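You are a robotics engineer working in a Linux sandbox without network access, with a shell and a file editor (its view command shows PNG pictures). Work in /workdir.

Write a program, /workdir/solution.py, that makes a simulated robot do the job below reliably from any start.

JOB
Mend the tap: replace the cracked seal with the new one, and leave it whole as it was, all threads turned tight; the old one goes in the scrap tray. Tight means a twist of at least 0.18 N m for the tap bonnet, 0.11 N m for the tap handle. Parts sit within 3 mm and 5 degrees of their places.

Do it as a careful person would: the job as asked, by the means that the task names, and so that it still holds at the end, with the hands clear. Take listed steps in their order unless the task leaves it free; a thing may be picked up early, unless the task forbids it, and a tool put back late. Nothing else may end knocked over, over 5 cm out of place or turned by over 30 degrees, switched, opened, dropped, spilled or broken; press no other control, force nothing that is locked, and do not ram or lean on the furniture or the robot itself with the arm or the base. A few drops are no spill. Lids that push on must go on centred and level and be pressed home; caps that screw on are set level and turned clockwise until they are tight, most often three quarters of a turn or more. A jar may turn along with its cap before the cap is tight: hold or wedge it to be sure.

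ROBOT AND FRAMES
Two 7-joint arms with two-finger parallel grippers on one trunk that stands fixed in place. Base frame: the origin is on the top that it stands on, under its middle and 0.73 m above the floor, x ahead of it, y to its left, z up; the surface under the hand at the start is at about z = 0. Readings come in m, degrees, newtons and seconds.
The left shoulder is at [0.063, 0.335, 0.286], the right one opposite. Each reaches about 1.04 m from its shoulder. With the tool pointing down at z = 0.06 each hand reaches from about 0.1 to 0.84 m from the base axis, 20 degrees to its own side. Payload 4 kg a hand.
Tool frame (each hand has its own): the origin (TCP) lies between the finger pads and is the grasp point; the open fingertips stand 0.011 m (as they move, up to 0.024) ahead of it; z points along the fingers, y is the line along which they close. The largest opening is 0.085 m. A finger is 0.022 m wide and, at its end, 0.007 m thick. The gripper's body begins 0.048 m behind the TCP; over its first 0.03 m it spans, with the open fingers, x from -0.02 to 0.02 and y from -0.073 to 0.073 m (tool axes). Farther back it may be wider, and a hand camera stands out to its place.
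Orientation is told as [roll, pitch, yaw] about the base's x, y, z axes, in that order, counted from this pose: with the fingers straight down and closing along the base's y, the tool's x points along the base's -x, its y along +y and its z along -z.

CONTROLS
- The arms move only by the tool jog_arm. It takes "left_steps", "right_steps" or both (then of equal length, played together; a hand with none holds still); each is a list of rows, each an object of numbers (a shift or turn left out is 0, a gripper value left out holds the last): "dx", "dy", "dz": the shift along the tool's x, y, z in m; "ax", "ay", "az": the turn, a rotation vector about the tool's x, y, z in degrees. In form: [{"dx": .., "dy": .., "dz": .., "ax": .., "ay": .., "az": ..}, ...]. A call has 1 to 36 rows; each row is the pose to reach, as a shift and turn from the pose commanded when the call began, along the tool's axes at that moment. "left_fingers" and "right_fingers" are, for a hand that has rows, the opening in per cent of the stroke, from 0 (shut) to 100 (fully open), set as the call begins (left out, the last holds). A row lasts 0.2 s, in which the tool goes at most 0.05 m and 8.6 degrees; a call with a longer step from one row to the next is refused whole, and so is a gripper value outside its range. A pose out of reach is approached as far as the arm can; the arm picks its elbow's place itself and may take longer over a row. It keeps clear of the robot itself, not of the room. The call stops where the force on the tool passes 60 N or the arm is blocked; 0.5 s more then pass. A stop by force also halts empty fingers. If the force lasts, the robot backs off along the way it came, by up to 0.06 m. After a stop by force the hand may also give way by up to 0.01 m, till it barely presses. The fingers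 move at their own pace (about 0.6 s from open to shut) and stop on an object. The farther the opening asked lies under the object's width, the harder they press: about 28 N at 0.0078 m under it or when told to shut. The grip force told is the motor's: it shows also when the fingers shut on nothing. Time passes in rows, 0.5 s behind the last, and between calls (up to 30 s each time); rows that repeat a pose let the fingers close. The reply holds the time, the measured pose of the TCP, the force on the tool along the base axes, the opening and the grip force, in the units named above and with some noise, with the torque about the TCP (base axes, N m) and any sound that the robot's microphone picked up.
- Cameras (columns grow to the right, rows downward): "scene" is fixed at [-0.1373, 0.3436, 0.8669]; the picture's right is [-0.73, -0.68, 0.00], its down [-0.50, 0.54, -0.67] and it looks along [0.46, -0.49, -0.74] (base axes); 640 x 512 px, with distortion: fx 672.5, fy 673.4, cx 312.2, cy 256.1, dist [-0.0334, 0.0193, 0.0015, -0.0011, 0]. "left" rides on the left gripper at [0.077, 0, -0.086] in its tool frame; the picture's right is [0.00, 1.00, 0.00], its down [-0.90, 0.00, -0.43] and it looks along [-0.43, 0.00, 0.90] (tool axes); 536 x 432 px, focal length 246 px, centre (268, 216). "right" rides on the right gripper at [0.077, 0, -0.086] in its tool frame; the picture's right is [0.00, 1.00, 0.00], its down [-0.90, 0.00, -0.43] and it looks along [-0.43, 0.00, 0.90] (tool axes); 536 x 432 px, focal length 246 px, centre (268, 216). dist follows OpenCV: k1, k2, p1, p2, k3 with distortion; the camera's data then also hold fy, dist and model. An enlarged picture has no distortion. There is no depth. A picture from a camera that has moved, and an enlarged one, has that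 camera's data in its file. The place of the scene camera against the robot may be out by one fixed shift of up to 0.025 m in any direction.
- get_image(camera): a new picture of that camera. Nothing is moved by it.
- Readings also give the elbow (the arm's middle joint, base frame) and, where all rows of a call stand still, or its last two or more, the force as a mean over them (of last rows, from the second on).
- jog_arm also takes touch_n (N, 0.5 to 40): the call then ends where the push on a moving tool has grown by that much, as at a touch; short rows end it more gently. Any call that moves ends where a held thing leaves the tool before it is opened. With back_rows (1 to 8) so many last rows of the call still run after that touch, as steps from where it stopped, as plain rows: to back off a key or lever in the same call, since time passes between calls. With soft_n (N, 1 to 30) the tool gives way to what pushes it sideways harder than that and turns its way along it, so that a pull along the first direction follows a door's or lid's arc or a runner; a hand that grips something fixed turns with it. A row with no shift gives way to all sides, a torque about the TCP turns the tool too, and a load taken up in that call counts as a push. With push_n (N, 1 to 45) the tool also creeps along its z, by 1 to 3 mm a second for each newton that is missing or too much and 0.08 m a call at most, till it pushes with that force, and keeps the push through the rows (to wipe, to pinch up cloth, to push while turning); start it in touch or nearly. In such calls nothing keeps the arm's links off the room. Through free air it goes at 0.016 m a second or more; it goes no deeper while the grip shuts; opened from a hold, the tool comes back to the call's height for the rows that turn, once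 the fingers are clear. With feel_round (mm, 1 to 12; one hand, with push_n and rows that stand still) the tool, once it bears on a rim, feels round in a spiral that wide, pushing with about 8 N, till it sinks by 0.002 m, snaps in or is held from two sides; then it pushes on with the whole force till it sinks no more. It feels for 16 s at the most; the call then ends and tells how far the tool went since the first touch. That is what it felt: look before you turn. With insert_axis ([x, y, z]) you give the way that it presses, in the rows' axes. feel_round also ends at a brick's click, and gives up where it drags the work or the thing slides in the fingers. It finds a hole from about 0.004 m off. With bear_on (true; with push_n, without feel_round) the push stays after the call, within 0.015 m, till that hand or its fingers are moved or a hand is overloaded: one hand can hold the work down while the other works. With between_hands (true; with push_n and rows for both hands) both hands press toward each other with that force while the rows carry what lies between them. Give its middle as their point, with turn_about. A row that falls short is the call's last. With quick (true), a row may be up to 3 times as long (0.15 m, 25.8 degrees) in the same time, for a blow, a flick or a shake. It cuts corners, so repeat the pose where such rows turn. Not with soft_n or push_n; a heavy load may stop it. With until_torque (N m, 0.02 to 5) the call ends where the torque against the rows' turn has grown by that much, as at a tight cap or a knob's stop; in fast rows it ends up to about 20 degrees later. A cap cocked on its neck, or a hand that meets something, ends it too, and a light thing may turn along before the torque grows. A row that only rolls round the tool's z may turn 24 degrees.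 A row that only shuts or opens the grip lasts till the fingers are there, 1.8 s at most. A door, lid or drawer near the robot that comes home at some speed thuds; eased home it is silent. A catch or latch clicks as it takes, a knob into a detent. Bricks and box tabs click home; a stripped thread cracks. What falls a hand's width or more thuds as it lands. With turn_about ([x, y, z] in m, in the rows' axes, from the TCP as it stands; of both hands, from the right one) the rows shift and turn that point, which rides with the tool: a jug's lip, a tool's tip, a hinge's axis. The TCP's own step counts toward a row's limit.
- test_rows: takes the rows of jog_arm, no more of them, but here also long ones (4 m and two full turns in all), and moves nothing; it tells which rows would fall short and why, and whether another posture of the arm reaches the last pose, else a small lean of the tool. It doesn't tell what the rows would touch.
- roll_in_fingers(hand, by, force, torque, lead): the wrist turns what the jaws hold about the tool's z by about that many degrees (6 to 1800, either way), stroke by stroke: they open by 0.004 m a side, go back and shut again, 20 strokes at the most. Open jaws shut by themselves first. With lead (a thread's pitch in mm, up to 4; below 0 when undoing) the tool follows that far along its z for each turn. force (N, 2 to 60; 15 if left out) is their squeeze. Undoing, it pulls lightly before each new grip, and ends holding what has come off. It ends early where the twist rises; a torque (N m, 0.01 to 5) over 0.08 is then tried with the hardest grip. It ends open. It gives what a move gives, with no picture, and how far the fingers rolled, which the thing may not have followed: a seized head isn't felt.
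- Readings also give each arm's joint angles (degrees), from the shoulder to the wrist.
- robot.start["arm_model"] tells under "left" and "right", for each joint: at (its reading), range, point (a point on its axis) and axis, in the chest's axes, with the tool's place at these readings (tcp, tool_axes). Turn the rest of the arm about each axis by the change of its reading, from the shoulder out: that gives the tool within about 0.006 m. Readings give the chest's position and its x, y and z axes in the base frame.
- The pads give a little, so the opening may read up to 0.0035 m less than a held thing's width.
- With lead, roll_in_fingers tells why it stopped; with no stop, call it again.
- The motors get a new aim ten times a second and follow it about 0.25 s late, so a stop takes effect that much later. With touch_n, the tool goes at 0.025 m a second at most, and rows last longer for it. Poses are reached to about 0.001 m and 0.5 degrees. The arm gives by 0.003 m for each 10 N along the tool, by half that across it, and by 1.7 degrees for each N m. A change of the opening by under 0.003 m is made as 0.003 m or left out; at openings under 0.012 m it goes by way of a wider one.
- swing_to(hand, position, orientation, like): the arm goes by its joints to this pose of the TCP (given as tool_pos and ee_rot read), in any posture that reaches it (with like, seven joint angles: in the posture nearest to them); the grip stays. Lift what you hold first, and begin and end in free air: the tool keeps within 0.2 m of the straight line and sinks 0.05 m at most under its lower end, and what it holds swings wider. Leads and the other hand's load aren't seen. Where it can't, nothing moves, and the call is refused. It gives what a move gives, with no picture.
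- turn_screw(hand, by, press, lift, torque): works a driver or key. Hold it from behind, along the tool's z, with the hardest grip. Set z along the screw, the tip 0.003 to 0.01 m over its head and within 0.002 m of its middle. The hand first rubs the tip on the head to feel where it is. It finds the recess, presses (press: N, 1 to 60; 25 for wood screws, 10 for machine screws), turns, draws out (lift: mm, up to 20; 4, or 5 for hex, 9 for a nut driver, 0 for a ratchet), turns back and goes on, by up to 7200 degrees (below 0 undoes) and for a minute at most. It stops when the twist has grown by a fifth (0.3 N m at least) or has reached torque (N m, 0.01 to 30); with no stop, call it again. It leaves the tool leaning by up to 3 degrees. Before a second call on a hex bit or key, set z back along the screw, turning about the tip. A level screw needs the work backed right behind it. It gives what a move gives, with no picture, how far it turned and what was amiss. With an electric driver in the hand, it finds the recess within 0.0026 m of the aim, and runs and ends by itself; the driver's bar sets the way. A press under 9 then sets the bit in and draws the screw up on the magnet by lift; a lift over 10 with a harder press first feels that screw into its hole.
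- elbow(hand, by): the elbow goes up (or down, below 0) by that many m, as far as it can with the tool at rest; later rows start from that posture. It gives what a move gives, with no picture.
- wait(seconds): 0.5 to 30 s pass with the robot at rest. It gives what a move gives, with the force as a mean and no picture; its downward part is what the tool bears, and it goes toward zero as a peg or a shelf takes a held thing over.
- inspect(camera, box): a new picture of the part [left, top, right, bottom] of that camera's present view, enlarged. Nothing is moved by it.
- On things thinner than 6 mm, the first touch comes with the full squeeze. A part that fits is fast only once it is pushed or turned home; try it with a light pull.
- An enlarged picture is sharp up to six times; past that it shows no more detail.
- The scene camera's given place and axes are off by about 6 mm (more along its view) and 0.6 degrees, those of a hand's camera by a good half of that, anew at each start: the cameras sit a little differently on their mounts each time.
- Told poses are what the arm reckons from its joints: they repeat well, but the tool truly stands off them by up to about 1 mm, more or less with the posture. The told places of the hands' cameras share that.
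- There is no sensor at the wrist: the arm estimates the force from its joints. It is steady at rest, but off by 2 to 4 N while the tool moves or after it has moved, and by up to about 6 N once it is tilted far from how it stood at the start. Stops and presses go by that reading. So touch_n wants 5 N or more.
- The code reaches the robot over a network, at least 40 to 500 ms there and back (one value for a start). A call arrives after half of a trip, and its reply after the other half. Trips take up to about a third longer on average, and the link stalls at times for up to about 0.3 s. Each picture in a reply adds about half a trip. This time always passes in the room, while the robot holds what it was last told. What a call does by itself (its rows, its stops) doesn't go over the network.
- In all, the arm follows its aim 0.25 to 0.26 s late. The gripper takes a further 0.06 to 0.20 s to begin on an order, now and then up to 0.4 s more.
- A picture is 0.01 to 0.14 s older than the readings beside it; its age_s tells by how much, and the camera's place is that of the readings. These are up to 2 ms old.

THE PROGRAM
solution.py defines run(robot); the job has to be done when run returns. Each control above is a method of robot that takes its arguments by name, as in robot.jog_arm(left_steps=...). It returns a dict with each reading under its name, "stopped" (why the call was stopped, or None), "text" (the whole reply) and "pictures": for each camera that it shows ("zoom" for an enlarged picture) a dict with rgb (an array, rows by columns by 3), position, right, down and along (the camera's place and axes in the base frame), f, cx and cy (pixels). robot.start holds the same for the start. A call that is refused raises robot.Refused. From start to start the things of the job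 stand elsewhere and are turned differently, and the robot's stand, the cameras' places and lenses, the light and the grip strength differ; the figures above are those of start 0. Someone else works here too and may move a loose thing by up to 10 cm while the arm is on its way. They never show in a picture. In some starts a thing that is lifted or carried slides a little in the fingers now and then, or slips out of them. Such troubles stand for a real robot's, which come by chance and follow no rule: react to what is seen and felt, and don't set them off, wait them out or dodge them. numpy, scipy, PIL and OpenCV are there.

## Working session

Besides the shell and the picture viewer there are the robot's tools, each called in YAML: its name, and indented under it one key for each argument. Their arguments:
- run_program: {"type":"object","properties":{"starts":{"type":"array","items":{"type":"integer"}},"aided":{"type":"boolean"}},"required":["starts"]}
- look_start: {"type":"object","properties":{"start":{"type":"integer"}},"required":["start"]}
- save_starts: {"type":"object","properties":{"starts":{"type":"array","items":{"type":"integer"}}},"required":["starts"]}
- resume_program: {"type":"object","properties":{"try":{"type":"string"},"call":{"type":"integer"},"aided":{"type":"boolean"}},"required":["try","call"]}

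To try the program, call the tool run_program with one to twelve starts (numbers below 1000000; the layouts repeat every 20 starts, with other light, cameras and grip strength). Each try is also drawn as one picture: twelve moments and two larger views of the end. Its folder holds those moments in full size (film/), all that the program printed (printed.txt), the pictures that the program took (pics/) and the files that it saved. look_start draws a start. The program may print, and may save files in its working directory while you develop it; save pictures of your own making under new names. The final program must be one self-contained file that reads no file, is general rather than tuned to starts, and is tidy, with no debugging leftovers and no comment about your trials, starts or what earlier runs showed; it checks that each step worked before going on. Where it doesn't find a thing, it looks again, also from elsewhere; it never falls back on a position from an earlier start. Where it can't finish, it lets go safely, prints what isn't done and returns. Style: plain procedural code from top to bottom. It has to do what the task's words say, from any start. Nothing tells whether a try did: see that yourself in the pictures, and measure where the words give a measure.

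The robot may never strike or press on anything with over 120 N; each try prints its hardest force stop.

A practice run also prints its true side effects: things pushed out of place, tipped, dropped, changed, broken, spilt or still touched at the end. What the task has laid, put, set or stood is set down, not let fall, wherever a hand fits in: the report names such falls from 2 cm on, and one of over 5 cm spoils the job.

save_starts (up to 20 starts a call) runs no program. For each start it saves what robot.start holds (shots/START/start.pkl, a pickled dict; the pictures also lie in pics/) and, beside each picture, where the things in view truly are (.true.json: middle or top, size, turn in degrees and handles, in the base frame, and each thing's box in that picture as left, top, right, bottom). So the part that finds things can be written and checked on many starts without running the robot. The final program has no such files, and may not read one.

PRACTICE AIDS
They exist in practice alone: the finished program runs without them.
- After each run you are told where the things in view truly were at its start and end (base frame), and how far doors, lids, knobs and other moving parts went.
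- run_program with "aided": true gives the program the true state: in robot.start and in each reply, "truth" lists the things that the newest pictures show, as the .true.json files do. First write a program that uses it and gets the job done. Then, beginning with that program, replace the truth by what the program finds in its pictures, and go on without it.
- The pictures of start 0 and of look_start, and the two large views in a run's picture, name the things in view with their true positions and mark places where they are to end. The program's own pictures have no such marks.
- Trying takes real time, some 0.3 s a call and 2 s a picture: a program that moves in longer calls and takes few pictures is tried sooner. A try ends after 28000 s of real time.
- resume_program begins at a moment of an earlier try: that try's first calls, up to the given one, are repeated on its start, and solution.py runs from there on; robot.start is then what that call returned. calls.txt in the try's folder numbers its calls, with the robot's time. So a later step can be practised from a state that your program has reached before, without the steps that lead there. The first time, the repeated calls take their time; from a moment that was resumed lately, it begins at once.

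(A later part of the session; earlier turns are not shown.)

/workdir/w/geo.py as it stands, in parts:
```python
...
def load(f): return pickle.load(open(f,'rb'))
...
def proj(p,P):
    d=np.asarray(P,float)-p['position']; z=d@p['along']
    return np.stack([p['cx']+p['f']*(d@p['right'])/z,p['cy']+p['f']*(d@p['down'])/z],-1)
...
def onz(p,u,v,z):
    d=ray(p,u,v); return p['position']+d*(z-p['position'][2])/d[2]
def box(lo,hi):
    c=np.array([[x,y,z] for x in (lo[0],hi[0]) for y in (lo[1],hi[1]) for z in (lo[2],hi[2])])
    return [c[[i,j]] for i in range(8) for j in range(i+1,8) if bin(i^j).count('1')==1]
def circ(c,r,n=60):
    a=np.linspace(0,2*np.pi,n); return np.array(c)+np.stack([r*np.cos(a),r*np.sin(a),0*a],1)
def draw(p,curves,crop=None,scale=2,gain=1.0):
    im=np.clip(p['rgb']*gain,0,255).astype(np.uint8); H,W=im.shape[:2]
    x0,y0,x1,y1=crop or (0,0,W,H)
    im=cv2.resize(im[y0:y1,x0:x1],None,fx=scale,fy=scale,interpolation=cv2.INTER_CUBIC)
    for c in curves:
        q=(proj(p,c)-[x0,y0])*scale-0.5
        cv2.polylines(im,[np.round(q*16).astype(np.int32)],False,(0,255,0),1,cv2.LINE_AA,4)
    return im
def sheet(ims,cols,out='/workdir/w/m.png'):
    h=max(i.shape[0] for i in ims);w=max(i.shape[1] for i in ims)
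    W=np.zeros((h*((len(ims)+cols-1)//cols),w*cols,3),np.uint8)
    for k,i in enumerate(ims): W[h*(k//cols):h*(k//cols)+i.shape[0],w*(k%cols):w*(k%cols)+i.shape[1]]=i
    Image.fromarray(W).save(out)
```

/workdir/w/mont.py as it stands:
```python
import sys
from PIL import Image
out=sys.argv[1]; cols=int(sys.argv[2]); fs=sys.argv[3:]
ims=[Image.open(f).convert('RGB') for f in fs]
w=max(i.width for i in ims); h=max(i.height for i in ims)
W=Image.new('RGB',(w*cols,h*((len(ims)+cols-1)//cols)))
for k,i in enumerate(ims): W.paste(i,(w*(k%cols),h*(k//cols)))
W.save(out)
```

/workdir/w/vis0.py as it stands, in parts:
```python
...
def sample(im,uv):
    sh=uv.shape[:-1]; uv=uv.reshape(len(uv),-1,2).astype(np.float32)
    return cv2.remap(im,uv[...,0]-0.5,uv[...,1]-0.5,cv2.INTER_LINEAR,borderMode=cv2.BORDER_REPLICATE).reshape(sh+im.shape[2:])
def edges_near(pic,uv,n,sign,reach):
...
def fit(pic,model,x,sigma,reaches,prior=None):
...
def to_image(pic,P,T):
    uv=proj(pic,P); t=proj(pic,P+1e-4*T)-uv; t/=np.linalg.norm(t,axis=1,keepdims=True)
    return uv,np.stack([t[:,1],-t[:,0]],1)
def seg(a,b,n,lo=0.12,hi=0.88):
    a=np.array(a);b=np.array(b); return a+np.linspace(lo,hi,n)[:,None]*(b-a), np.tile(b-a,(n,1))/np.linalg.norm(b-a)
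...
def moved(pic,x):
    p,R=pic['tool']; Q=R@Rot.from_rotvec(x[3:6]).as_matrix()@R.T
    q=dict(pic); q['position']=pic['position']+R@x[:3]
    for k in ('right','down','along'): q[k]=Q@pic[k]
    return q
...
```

View /workdir/w/m.png

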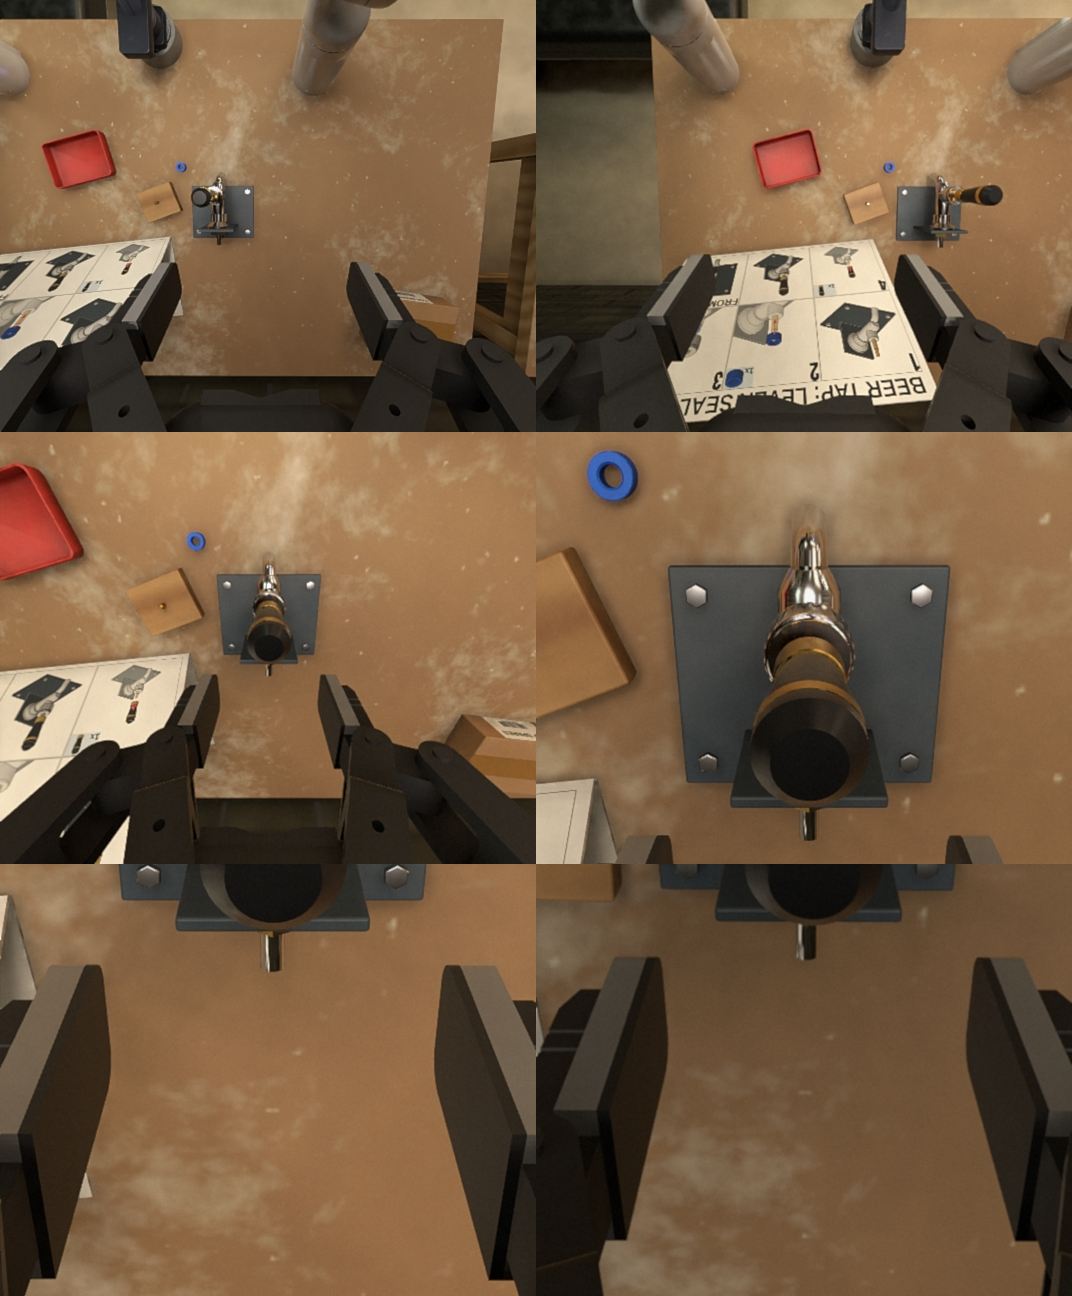

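```bash
cd /workdir; ls runs/003_start0/*.png runs/007_start0/*.png runs/008_start0/*.png runs/009_start0/*.png runs/012_start0/*.png | tr '\n' ' '; python3 w/mont.py w/m.png 3 runs/007_start0/held0.png runs/007_start0/peg0.png runs/007_start0/stud0.png runs/007_start0/bon0.png runs/008_start0/held1.png runs/008_start0/bon_table.png runs/008_start0/old0.png runs/008_start0/old1.png runs/009_start0/new1.png runs/009_start0/new2.png runs/012_start0/hrest.png runs/012_start0/hheld.png
```

```text
runs/003_start0/a0.png runs/003_start0/a1.png runs/003_start0/a2.png runs/003_start0/b0.png runs/003_start0/b1.png runs/003_start0/b2.png runs/003_start0/b3.png runs/003_start0/b4.png runs/003_start0/b5.png runs/003_start0/film.png runs/007_start0/bon0.png runs/007_start0/bon1.png runs/007_start0/film.png runs/007_start0/held0.png runs/007_start0/held1.png runs/007_start0/peg0.png runs/007_start0/peg1.png runs/007_start0/stud0.png runs/007_start0/stud180.png runs/007_start0/stud90.png runs/008_start0/bon_table.png runs/008_start0/film.png runs/008_start0/held1.png runs/008_start0/held2.png runs/008_start0/old0.png runs/008_start0/old1.png runs/008_start0/old2.png runs/009_start0/film.png runs/009_start0/new0.png runs/009_start0/new1.png runs/009_start0/new2.png runs/009_start0/new3.png runs/009_start0/new4.png runs/009_start0/tray0.png runs/009_start0/tray1.png runs/012_start0/film.png runs/012_start0/hheld.png runs/012_start0/hrest.png 
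```

View /workdir/w/m.png

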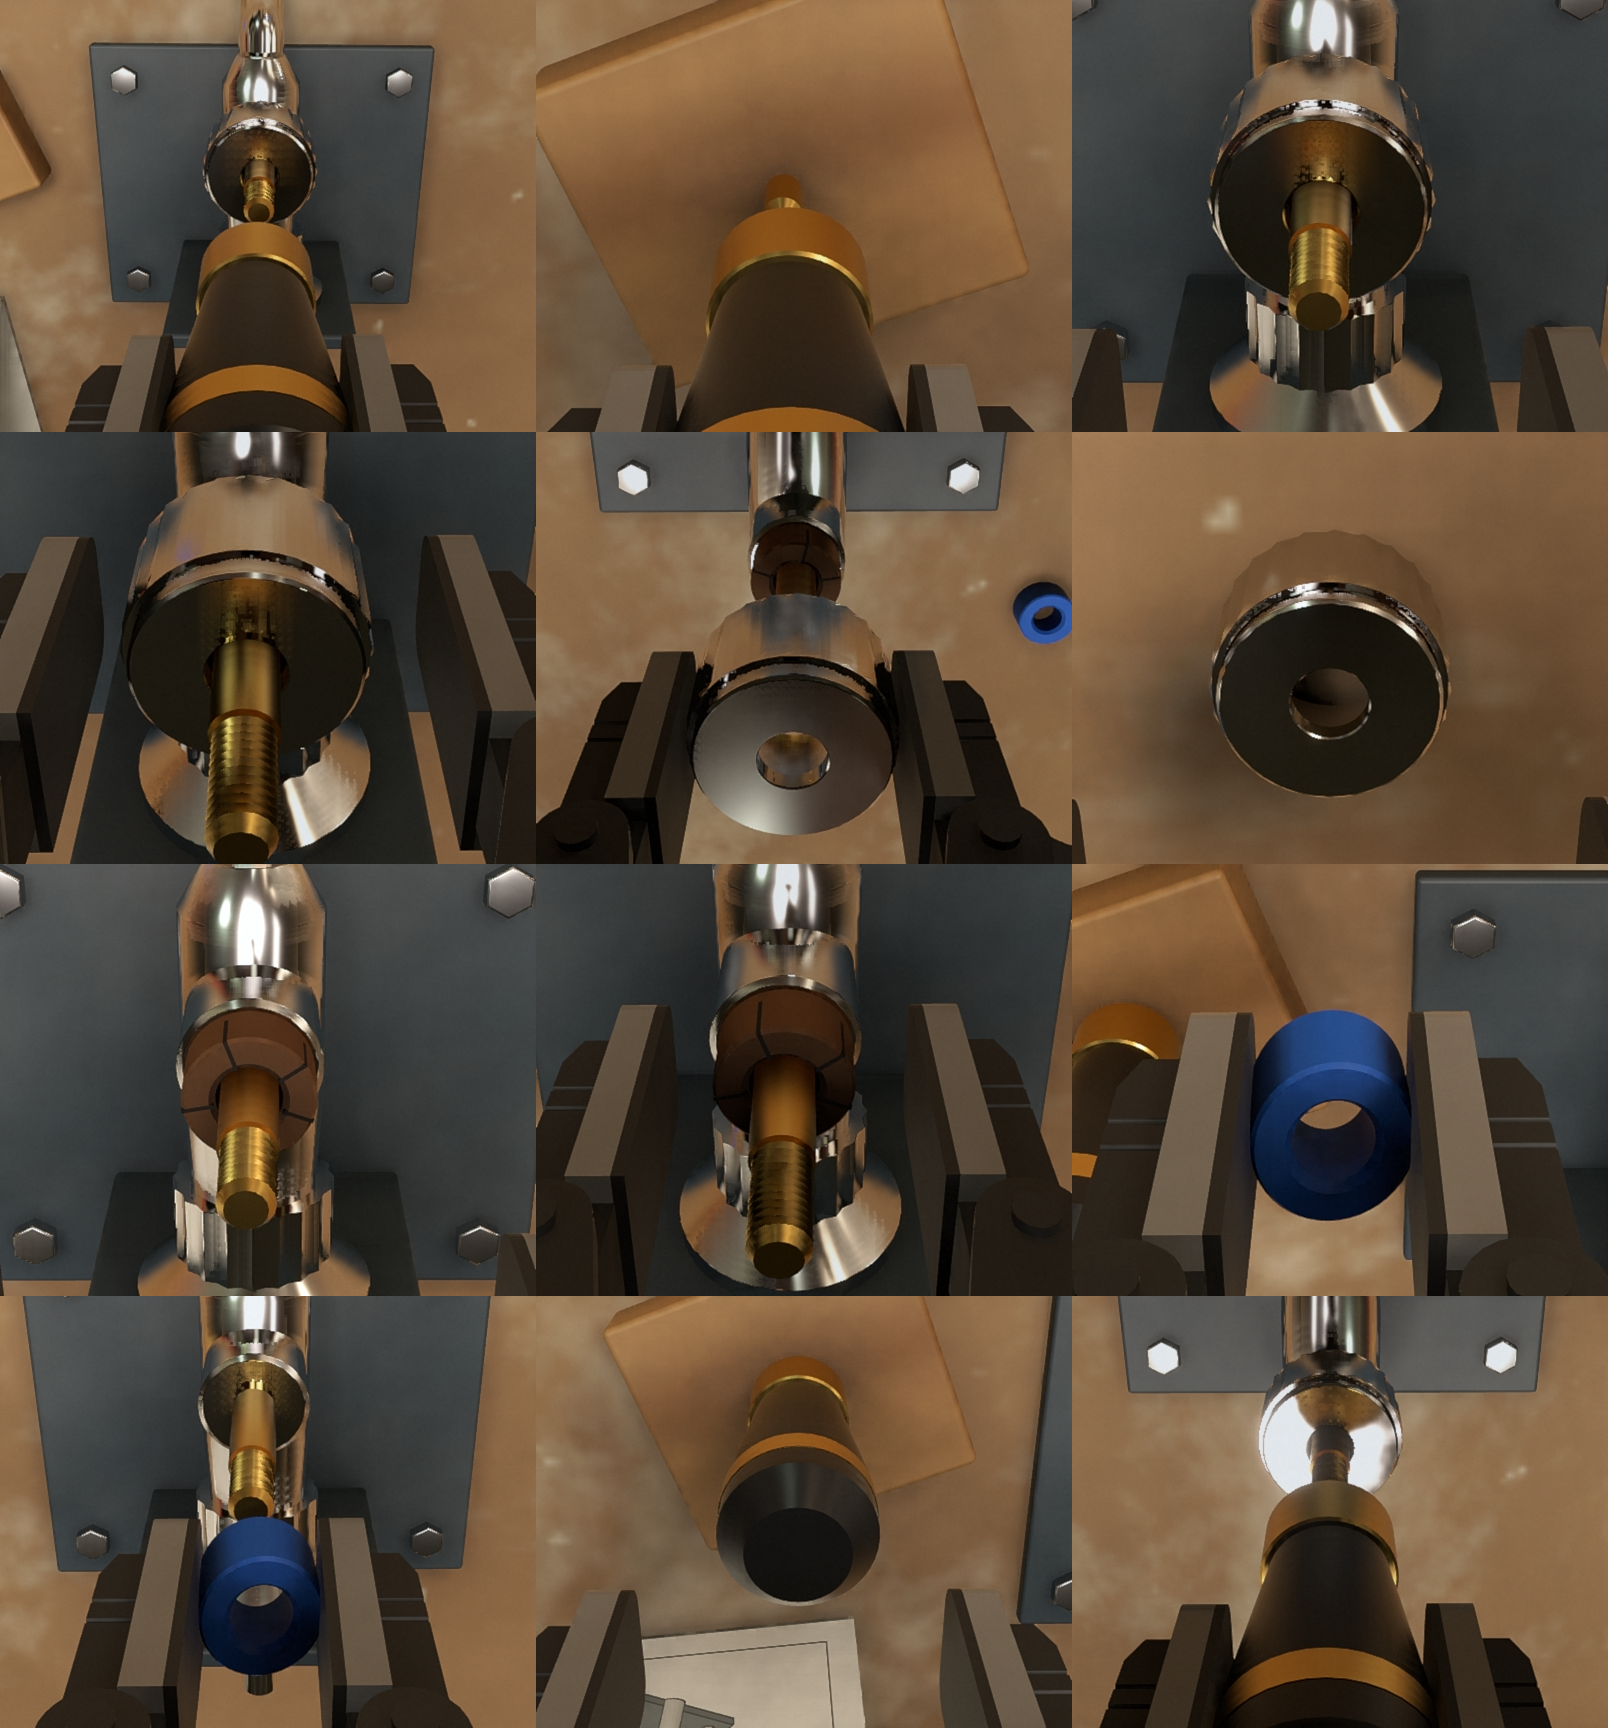

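```bash
cd /workdir/w; cat > cal1.py <<'EOF'
from vis0 import *
np.set_printoptions(precision=2,suppress=True,linewidth=170)
# g: tip z, far x, near x, base z, grey inner y, grey outer y, tipz of side, base z far, inner y (mm)
G0=np.array([22.,-11,11,-15.5,2,7.5,21.7,-15.5,0])
def fing(w,g):
    tip,xf,xn,zb,yi,yo,zt,zbf,y0=g/1000; P=[];T=[];G=[];SG=[]
    for s in (1,-1):
        h=w/2
        E=[([.008,h+y0,tip],[-.008,h+y0,tip],12,-1),([xf,h+y0,.019],[xf,h+y0,-.012],20,-1),
           ([xn,h+.0055,zt],[xn,h+.0025,zt],6,-1),([xn,h+yo,-.012],[xn,h+yo,.010],10,1),
           ([xn,h+yi,.018],[xn,h+yi,-.012],12,1),([xn,h+.003,zb],[xn,h+.0065,zb],8,1),([xf,h+.0008,zbf],[xf,h+.003,zbf],5,-1)]
        for k,(a,b,n,sg) in enumerate(E):
            m=np.array([1,s,1]);p,t=seg(m*a,m*b,n,0,1);P.append(p);T.append(t*s);G+=[k]*n;SG+=[sg]*n
    return np.vstack(P),np.vstack(T),np.array(G),np.array(SG)
def mk(pic,g):
    P,T,G,SG=fing(pic['width'],g); p,R=pic['tool']; P=p+P@R.T; T=T@R.T
    def model(x):
        uv,n=to_image(moved(pic,x),P,T); return uv,n,SG
    return model,P,G
def coarse(pic,g):
    model,P,G=mk(pic,g); uv,n,SG=model(np.zeros(6)); R=pic['tool'][1]
    a=np.arange(-.009,.0091,.0006); D=np.stack(np.meshgrid(a,a,a),-1).reshape(-1,3)
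    uv=proj(pic,P[None]-(D@R.T)[:,None]); im=np.log(cv2.GaussianBlur(pic['rgb'].astype(np.float32).sum(2),(0,0),2)+20)
    d=(sample(im,uv+4*n)-sample(im,uv-4*n))*SG
    sc=np.mean(d/(abs(d)+.3),1); k=sc.argmax(); return np.r_[D[k],0,0,0],sc[k]
if __name__=='__main__':
    pics=[load(f'../data/s{i}/fingers_{h}.pkl') for i in range(20) for h in ('left','right')]
    X=[]
    for p in pics:
        x,sc=coarse(p,G0); x,e,w=fit(p,mk(p,G0)[0],x,[.004]*3+[.005]*3,(8,5,3),prior=np.zeros(6)); X.append(x)
        G=mk(p,G0)[2]; print('%.2f'%sc,x[:3]*1000,np.degrees(x[3:]),np.array([np.median(e[G==k]) for k in range(7)]),'%.2f'%np.mean((abs(e)<1)*w))
    pickle.dump(X,open('X.pkl','wb'))
    ims=[]
    for i in (1,19,4,34):
        p=pics[i]; _,P,G=mk(p,G0); cut=np.flatnonzero(np.diff(G))+1
        ims.append(draw(moved(p,X[i]),np.split(P,cut),crop=(0,60,200,432),scale=2,gain=2))
    sheet(ims,4)
EOF
time python3 cal1.py
```

```text
0.50 [ 4.52  0.89 -2.17] [-0.35  0.34 -0.15] [-1.55 -1.37  1.18 -2.51  0.25 -0.22  0.12] 0.34
0.54 [-5.29  0.07  6.04] [0.23 0.08 0.02] [-0.3   0.04 -0.49  0.09  3.58  0.55 -0.22] 0.46
0.45 [-1.46 -1.38 -0.53] [-0.17  0.03 -0.18] [-1.54 -0.86  0.1  -2.89  0.25 -0.97 -0.26] 0.34
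0.59 [ 0.52  0.67 -2.5 ] [ 0.12 -0.01  0.05] [-1.4  -1.44  1.53 -2.88  1.57 -0.01 -0.08] 0.40
0.39 [ 3.71 -4.09  0.48] [-0.27  0.33 -0.22] [-1.21 -2.17  0.81 -2.02  0.01 -0.52  0.32] 0.23
0.61 [-2.1  -1.17 -4.78] [0.05 0.1  0.01] [-0.05 -0.15 -0.8  -2.93  3.02 -0.05 -0.19] 0.51
0.40 [1.18 1.55 8.86] [ 0.37  0.03 -0.69] [-0.14 -0.7  -2.02 -1.8   0.12  0.38  2.22] 0.37
0.58 [-0.99  2.5   6.03] [ 0.2  -0.3  -0.22] [-0.54 -0.   -1.05 -1.02  3.77  0.63 -0.37] 0.48
0.50 [ 0.33 -0.13 -2.14] [-0.33  0.24  0.04] [-0.12 -1.15  1.78 -2.38  0.23 -0.1   0.99] 0.38
0.60 [-0.15 -4.36 -6.58] [-0.17 -0.14  0.14] [-0.2  -0.33 -0.92 -3.25  2.15 -0.73 -0.09] 0.51
0.52 [ 3.44 -1.56 -4.11] [ 0.08  0.47 -1.07] [-1.12 -0.18 -1.51 -1.99 -0.05 -0.21 -0.55] 0.39
0.59 [-0.18 -1.58  4.34] [-0.11  0.29 -0.04] [-0.11 -0.04 -0.13 -2.82  2.96  0.36 -0.03] 0.51
0.45 [-2.33  5.62  0.68] [-0.12  0.09  0.28] [-1.15 -0.39 -0.11 -2.73  0.24  1.23  0.21] 0.33
0.62 [ 0.53 -0.48  1.59] [ 0.11 -0.2  -0.09] [-0.45  0.01  0.14  0.01  3.8   0.08 -0.49] 0.51
0.41 [ 0.22 -0.8  -1.71] [ 0.    0.4  -0.09] [-1.61 -1.63 -0.33 -2.12  0.01 -0.25 -0.14] 0.29
0.60 [ 3.61  0.6  -5.08] [ 0.13  0.03 -0.12] [-2.02 -1.88 -2.69 -3.29  0.8  -0.09 -0.03] 0.41
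0.41 [ 1.41  0.5  -2.17] [-0.52  0.47 -0.31] [-1.77 -1.11  0.07 -2.31  0.16 -0.12 -0.1 ] 0.29
0.50 [-1.56  3.29  7.6 ] [-0.35 -0.03  0.29] [ 0.01 -0.11 -0.57 -0.31  3.4  -1.3  -0.16] 0.43
0.43 [2.25 2.15 0.54] [-0.2   0.44 -0.58] [ 0.08 -1.16  0.65 -1.87  0.18  1.49  0.24] 0.33
0.62 [ 1.46 -1.88 -1.88] [ 0.01 -0.32 -0.1 ] [-0.15 -0.1   0.81 -2.87  3.19  0.21 -0.16] 0.50
0.51 [ 5.06 -0.09 -4.79] [-0.21  0.47 -0.07] [-1.38 -0.65  1.13 -3.18  0.35 -0.62  0.26] 0.40
0.56 [-6.07 -0.97  4.36] [-0.16 -0.31  0.17] [-0.38  0.01 -1.52 -0.39  3.74  0.74 -0.28] 0.46
0.51 [ 2.57 -2.24 -4.24] [-0.29  0.41 -0.41] [-1.96 -1.03 -1.91 -2.47  0.16 -0.24  0.12] 0.37
0.59 [-2.78 -2.9   4.99] [-0.03 -0.11 -0.29] [-0.43  0.03 -0.52 -0.56  3.39  0.4  -0.13] 0.49
0.43 [-5.36 -0.08  3.45] [ 0.12 -0.08 -0.79] [ 0.21 -0.3  -3.02 -1.69 -0.03  1.29  1.92] 0.35
0.61 [ 2.43 -3.48 -1.68] [ 0.06  0.01 -0.14] [-0.05 -0.13 -1.03 -2.99  2.52 -0.13 -0.02] 0.50
0.49 [-4.85 -2.66 -0.47] [-0.19  0.09 -0.43] [-1.64 -0.83 -0.96 -2.21  0.27 -1.37 -0.  ] 0.38
0.61 [-0.03 -0.32  0.16] [-0.14 -0.03  0.03] [-0.06 -0.15 -1.99 -3.03  2.95  0.01 -0.11] 0.51
0.46 [ 0.53  0.08 -2.37] [-0.13  0.42  0.19] [-0.98 -1.86  0.65 -2.57  0.08 -0.16  0.12] 0.30
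0.62 [0.71 0.09 1.61] [ 0.   -0.04 -0.03] [-0.02 -0.19 -0.46 -3.27  2.64  0.01 -0.02] 0.52
0.49 [ 6.21 -2.05  0.1 ] [-0.29 -0.02 -0.4 ] [-2.11 -1.    1.93 -2.82  0.29  0.06 -2.27] 0.32
0.61 [ 3.08  3.8  -0.94] [-0.07 -0.37  0.1 ] [-0.26 -0.07 -0.66 -0.37  3.04  0.04 -0.09] 0.51
0.44 [-1.35 -0.84  4.36] [ 0.1  -0.06 -0.3 ] [ 0.02 -1.45 -0.52 -2.08  0.02 -0.29 -1.74] 0.30
0.60 [ 1.66 -0.24  1.1 ] [-0.25 -0.4  -0.02] [-0.45 -0.02 -1.19 -2.95  3.62  0.14 -0.3 ] 0.50
0.49 [ 1.71 -2.72 -3.2 ] [ 0.11  0.22 -0.86] [-0.65 -0.64 -1.68 -2.29  0.1  -0.39 -0.41] 0.44
0.49 [-2.64 -0.59  9.65] [0.23 0.12 0.29] [-0.06 -1.64 -0.45 -0.47  0.21 -1.19  2.89] 0.42
0.54 [ 0.44 -2.63 -6.54] [-0.24  0.27 -0.63] [-1.39 -0.94  1.47 -2.82  0.45 -1.15 -0.14] 0.41
0.61 [ 6.15  1.96 -0.16] [ 0.13 -0.52 -0.05] [-1.74 -1.47  0.17 -2.83  1.64  0.13 -0.22] 0.40
0.40 [  5.67   1.47 -10.93] [ 0.34  0.15 -0.62] [ 0.22 -0.21 -1.6  -0.61 -0.84 -0.31  0.  ] 0.42
0.57 [ 0.33 -3.13  3.02] [ 0.21 -0.37  0.1 ] [-0.27 -0.01 -1.42 -3.03  3.52  0.66 -0.35] 0.50
real	0m12.033s
user	0m10.303s
sys	0m2.574s
```

View /workdir/w/m.png

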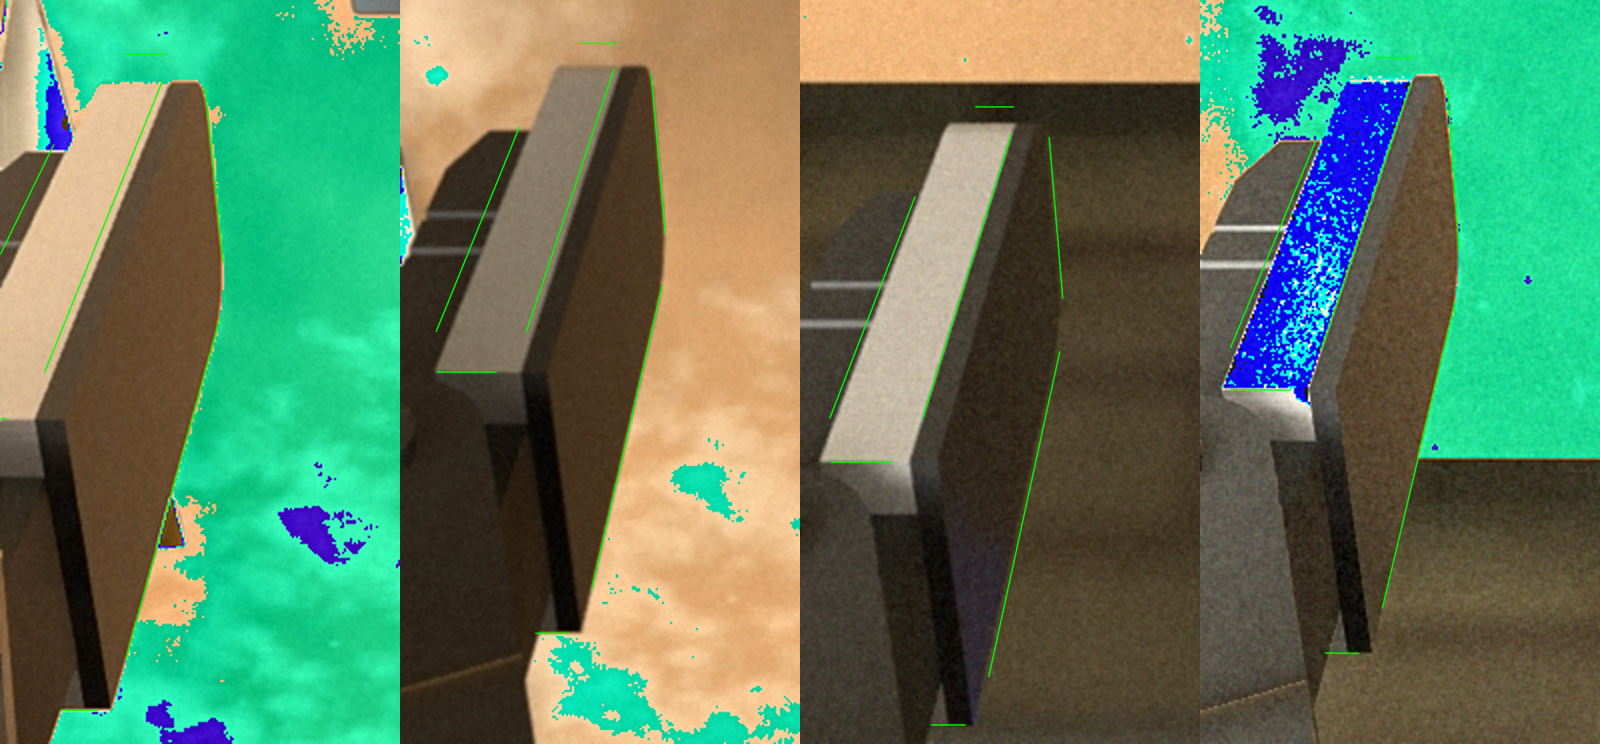

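```bash
cd /workdir/w; sed -i 's/np.clip(p\[.rgb.\]\*gain/np.clip(p["rgb"]*float(gain)/' geo.py; cat > t2.py <<'EOF'
from vis0 import *
np.set_printoptions(precision=2,suppress=True,linewidth=170)
X=pickle.load(open('X.pkl','rb'))
ims=[]
for i in (0,9,13,5):
    p=moved(load(f'../data/s{i}/tapz.pkl'),X[2*i+1]); t=json.load(open(f'../data/s{i}/things.json'))['tap bonnet']['centre']; T=np.array([t[0],t[1],0])
    print(T,p['tool'][0])
    cur=box(T+[-.03,-.065,0],T+[.08,.065,.006])+[circ(T+[0,0,.193],.0095),circ(T+[0,0,.187],.0155)]
    ims.append(draw(p,cur,scale=1,gain=1.6))
    if i==0:
        for uv in ((670-536,566-432),(949-536,566-432),(687-536,781-432),(931-536,781-432),(696-536,595-432),(921-536,595-432),(708-536,763-432),(909-536,763-432)): print((onz(p,*uv,.006)-T)*1000)
sheet(ims,2)
EOF
python3 t2.py
```

```text
[0.32 0.13 0.  ] [0.32 0.13 0.26]
[-18.23 -67.56   6.  ]
[-18.06  69.52   6.  ]
[100.3  -68.59   6.  ]
[100.45  70.11   6.  ]
[ -4.14 -55.82   6.  ]
[-4.   56.79  6.  ]
[ 88.98 -55.91   6.  ]
[89.11 56.87  6.  ]
[0.17 0.08 0.  ] [0.17 0.08 0.26]
[0.27 0.08 0.  ] [0.27 0.08 0.26]
[0.27 0.03 0.  ] [0.27 0.03 0.26]
```

View /workdir/w/m.png

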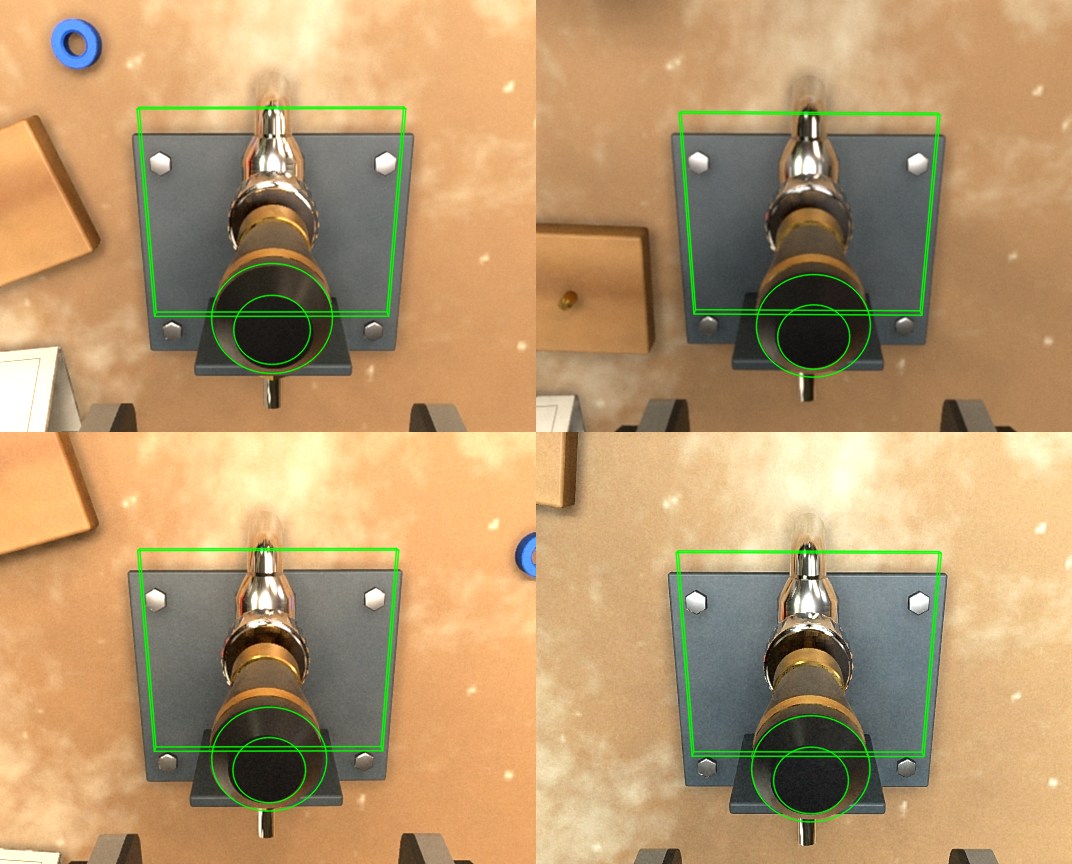

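```bash
cd /workdir/w; cat > cal2.py <<'EOF'
from cal1 import *
from scipy.sparse import lil_matrix
N=20
F=[load(f'../data/s{i}/fingers_right.pkl') for i in range(N)]; Z=[load(f'../data/s{i}/tapz.pkl') for i in range(N)]
TT=[np.array(json.load(open(f'../data/s{i}/things.json'))['tap bonnet']['centre'])*[1,1,0] for i in range(N)]
def ring(c,r,a0,a1,n):
    a=np.radians(np.linspace(a0,a1,n)); return np.array(c)+r*np.stack([np.cos(a),np.sin(a),0*a],1),np.stack([-np.sin(a),np.cos(a),0*a],1)
def tapm(h):
    x0,x1,y,zp,r1,r2,z2=h/1000
    E=[seg([x0,.025,zp],[x0,.06,zp],8),seg([x0,-.06,zp],[x0,-.025,zp],8),seg([-.01,y,zp],[.09,y,zp],16),seg([.09,-y,zp],[-.01,-y,zp],16),seg([x1,.065,zp],[x1,.05,zp],5),seg([x1,-.05,zp],[x1,-.065,zp],5),
       ring([0,0,.193],r1,0,350,24),ring([0,0,z2],r2,50,310,24)]
    return np.vstack([e[0] for e in E]),np.vstack([e[1] for e in E]),np.concatenate([[k]*len(e[0]) for k,e in enumerate(E)])
g=np.array([20.,-11,10.5,-15.5,1.5,7,18.7,-15.5,0]); h=np.array([-19,101,69,5,9.5,15.5,187])
X=np.array([np.r_[coarse(p,g)[0],0,0,0] for p in F])
def mods(i,x,g,h):
    uv,n,s=mk(F[i],g)[0](x[:6]); P,T,_=tapm(h); u2,n2=to_image(moved(Z[i],x[:6]),P+TT[i]+x[6:],T)
    return (uv,n,s),(u2,n2,np.zeros(len(P)))
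sx=np.array([.0025]*3+[.004]*3+[.0005]*3); g0=np.r_[g,h]; sg=np.array([3,1,1,3,1,1,3,3,.3, 3,3,3,1,1,1,3.])
for reach in (10,7,5,3,2,2):
    obs=[]
    for i in range(N):
        o=[]
        for pic,(uv,n,s) in zip((F[i],Z[i]),mods(i,X[i],g,h)):
            off,w=edges_near(pic,uv,n,s,reach); o.append((uv+off[:,None]*n,n,w))
        obs.append([np.concatenate(k) for k in zip(*o)])
    sc=max(.6,reach/4); m=len(obs[0][2])+9
    def raw(v,i):
        a,b=mods(i,v[16+9*i:25+9*i]*sx,*np.split(g0+v[:16]*sg,[9])); t,n,w=obs[i]
        return ((np.vstack([a[0],b[0]])-t)*n).sum(1)
    def res(v):
        R=[]
        for i in range(N):
            e=raw(v,i)/sc; R+=[obs[i][2]*np.sign(e)*np.sqrt(np.log1p(e*e)),v[16+9*i:25+9*i]]
        return np.concatenate(R+[v[:16]])
    J=lil_matrix((N*m+16,16+9*N)); J[:,:16]=1
    for i in range(N): J[i*m:(i+1)*m,16+9*i:25+9*i]=1
    v=least_squares(res,np.r_[(np.r_[g,h]-g0)/sg,(X/sx).ravel()],jac_sparsity=J,max_nfev=12,tr_options=dict(atol=1e-10,btol=1e-10,maxiter=2000)).x
    g,h=np.split(g0+v[:16]*sg,[9]); X=v[16:].reshape(N,9)*sx
    E=np.array([raw(v,i) for i in range(N)]); G=np.r_[fing(.05,g)[2],7+tapm(h)[2]]
    print(reach,g,h); print('   ',np.array([np.median(abs(E[:,G==k])) for k in range(15)]))
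Y=X*np.r_[[1000]*3,[57.3]*3,[1000]*3]; print(Y,Y.mean(0),Y.std(0),sep='\n')
pickle.dump((g,h,X),open('cal2.pkl','wb'))
ims=[]
for i in (0,9,13,17):
    p=F[i]; _,P,G=mk(p,g); cut=np.flatnonzero(np.diff(G))+1
    ims.append(draw(moved(p,X[i]),np.split(P,cut),crop=(0,60,200,432),scale=2,gain=2))
sheet(ims,4)
EOF
time python3 cal2.py
```

```text
10 [ 20.92 -10.78  11.12 -16.41   1.6    6.65  17.46 -16.39   0.04] [-20.77  99.93  70.09   4.82   9.94  15.66 185.72]
    [0.28 0.21 0.47 0.29 0.17 0.27 0.49 0.23 0.22 0.21 0.19 0.2  0.29 0.34 1.05]
7 [ 20.88 -10.75  11.2  -16.53   1.56   6.62  17.31 -16.45   0.03] [-20.78  99.99  70.1    4.81   9.97  15.56 185.96]
    [0.25 0.2  0.44 0.31 0.15 0.26 0.47 0.11 0.12 0.15 0.12 0.13 0.25 0.2  0.48]
5 [ 21.01 -10.85  11.18 -16.49   1.58   6.64  17.36 -16.37   0.07] [-20.74 100.05  70.11   4.79   9.97  15.52 186.11]
    [0.24 0.19 0.42 0.3  0.12 0.23 0.44 0.1  0.1  0.1  0.11 0.08 0.17 0.17 0.22]
3 [ 21.28 -11.06  11.04 -16.33   1.66   6.73  17.58 -16.2    0.14] [-20.7  100.15  70.14   4.71   9.97  15.51 186.09]
    [0.24 0.18 0.42 0.3  0.11 0.2  0.39 0.1  0.08 0.1  0.1  0.07 0.16 0.15 0.2 ]
2 [ 21.42 -11.15  10.93 -16.2    1.71   6.79  17.76 -16.11   0.18] [-20.66 100.25  70.16   4.62   9.97  15.52 186.08]
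    [0.25 0.17 0.44 0.3  0.12 0.2  0.32 0.09 0.09 0.1  0.09 0.08 0.12 0.14 0.19]
2 [ 21.45 -11.2   10.93 -16.22   1.71   6.79  17.75 -16.09   0.19] [-20.68 100.21  70.15   4.65   9.97  15.52 186.08]
    [0.27 0.17 0.47 0.31 0.12 0.17 0.31 0.09 0.09 0.09 0.1  0.07 0.12 0.14 0.2 ]
[[-5.3   0.27  4.54  0.31  0.4   0.07  0.47  0.34  0.25]
 [ 0.2   0.18 -3.12  0.03  0.05 -0.05  0.6  -0.12 -0.27]
 [-1.92 -0.9  -5.98  0.13  0.18  0.1  -0.09  0.05  0.34]
 [-0.93  2.67  4.5   0.23  0.01 -0.15  0.39 -0.15 -0.34]
 [-0.03 -3.04 -7.6   0.18 -0.11  0.57 -1.21  0.23  0.2 ]
 [ 0.08 -1.77  3.27 -0.17  0.31 -0.1  -0.14 -0.29  0.35]
 [ 0.44 -0.62 -0.17  0.07  0.23 -0.14 -0.11  0.09 -0.48]
 [ 3.24  1.59 -5.09  0.49 -0.11  0.24  0.37 -0.03  0.54]
 [-0.96  3.36  6.44 -0.34 -0.15  0.3  -0.14  0.18 -0.09]
 [ 1.66 -2.05 -3.13 -0.04 -0.21 -0.14 -0.36 -0.37 -0.23]
 [-5.86 -0.94  3.04 -0.11 -0.15  0.13  0.96 -0.93  0.48]
 [-2.67 -3.25  3.58 -0.11  0.13 -0.43  0.12 -0.42 -0.52]
 [ 2.88 -3.6  -2.54  0.01 -0.15 -0.15 -0.48 -0.22  0.05]
 [ 0.16 -0.63 -0.95 -0.29  0.01 -0.01 -0.06 -0.75 -0.02]
 [ 1.14 -0.13  0.76 -0.05 -0.19 -0.12 -0.25 -0.02 -0.13]
 [ 3.23  4.05 -2.26 -0.02 -0.22  0.19 -0.08 -0.16 -0.2 ]
 [ 1.61 -0.3  -0.59 -0.26 -0.01 -0.06  0.38 -0.02 -0.  ]
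 [-3.25 -1.27  8.37  0.27  0.14 -0.3   0.5   0.1   0.77]
 [ 5.94  1.66 -0.67  0.14 -0.54 -0.1  -0.03 -0.15 -0.46]
 [ 0.75 -3.15  1.83  0.24 -0.34  0.07 -0.77 -0.5  -0.1 ]]
[ 0.02 -0.39  0.21  0.04 -0.04 -0.    0.   -0.16  0.01]
[2.81 2.14 4.13 0.21 0.22 0.22 0.49 0.31 0.35]
real	0m25.998s
user	0m25.370s
sys	0m1.211s
```

View /workdir/w/m.png

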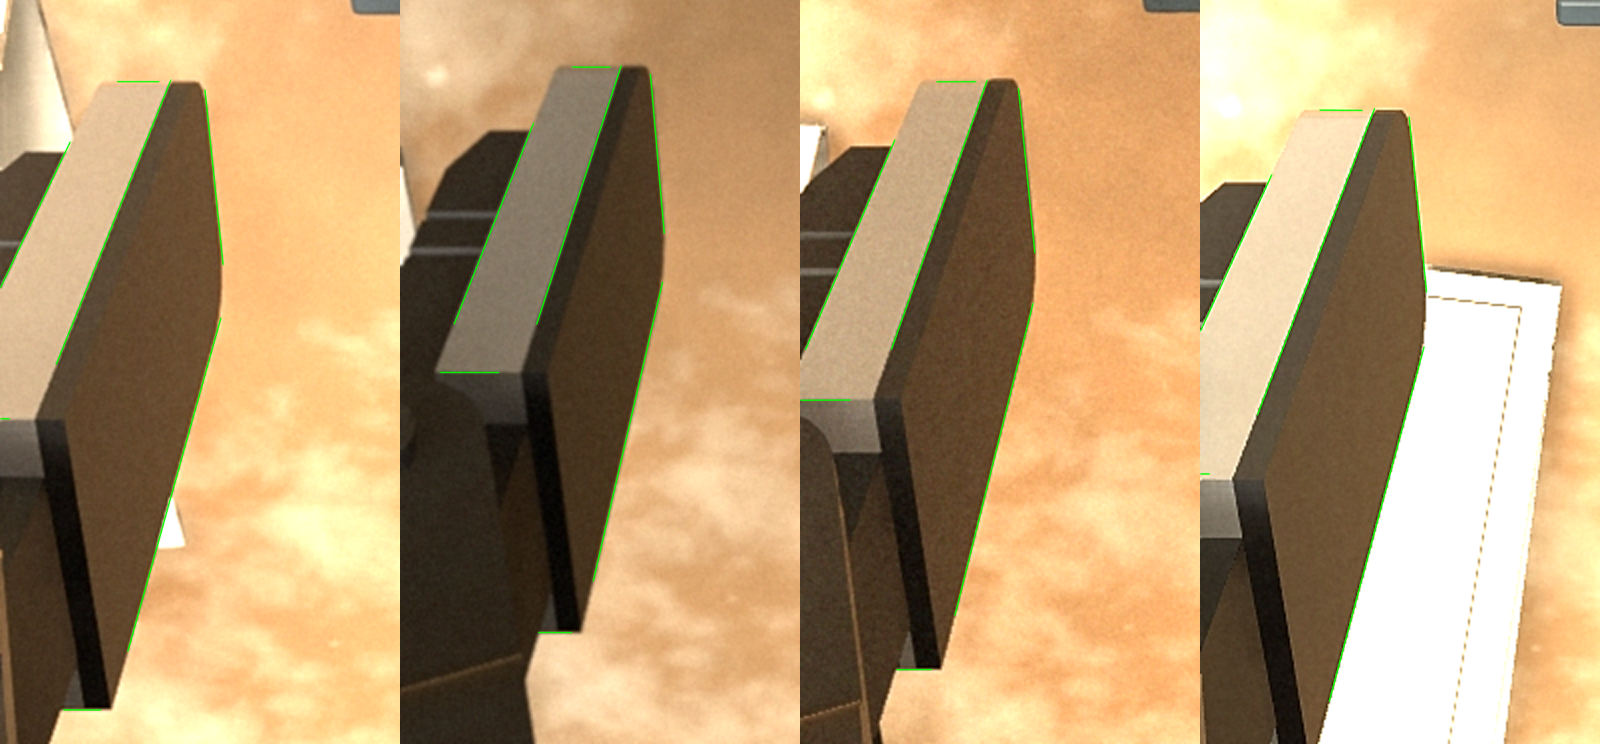

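```bash
cd /workdir/w; cat > t3.py <<'EOF'
from cal1 import *
g,h,X=pickle.load(open('cal2.pkl','rb'))
p=load('../data/s0/fingers_left.pkl'); x,sc=coarse(p,g); x,e,w=fit(p,mk(p,g)[0],x,[.004]*3+[.004]*3,(6,4,2,2),prior=np.zeros(6)); print(x*1000,np.mean(abs(e)<1))
pickle.dump(x,open('x0left.pkl','wb'))
ims=[]
for n in ('a1','a2','b0','b2','b3','b5'):
    p=load(f'../runs/003_start0/{n}.pkl'); print(n,p['tool'][0],p['f'],p['position'])
    ims.append(draw(moved(p,x),[circ([.32,.13,.193],.00997),circ([.32,.13,.1861],.0155),circ([.32,.13,.114],.011)],scale=1,gain=1.5))
sheet(ims,3)
EOF
python3 t3.py
```

```text
[ 4.37  1.7  -1.76 -0.82 -1.51  2.1 ] 0.8904109589041096
a1 [0.32 0.13 0.18] 589.1 [0.27 0.08 0.26]
a2 [0.32 0.13 0.18] 589.1 [0.27 0.08 0.27]
b0 [0.32 0.13 0.18] 757.4 [0.38 0.18 0.27]
b2 [0.32 0.13 0.18] 757.4 [0.38 0.18 0.27]
b3 [0.32 0.13 0.18] 757.4 [0.38 0.18 0.27]
b5 [0.32 0.13 0.19] 756.1 [0.37 0.18 0.27]
```

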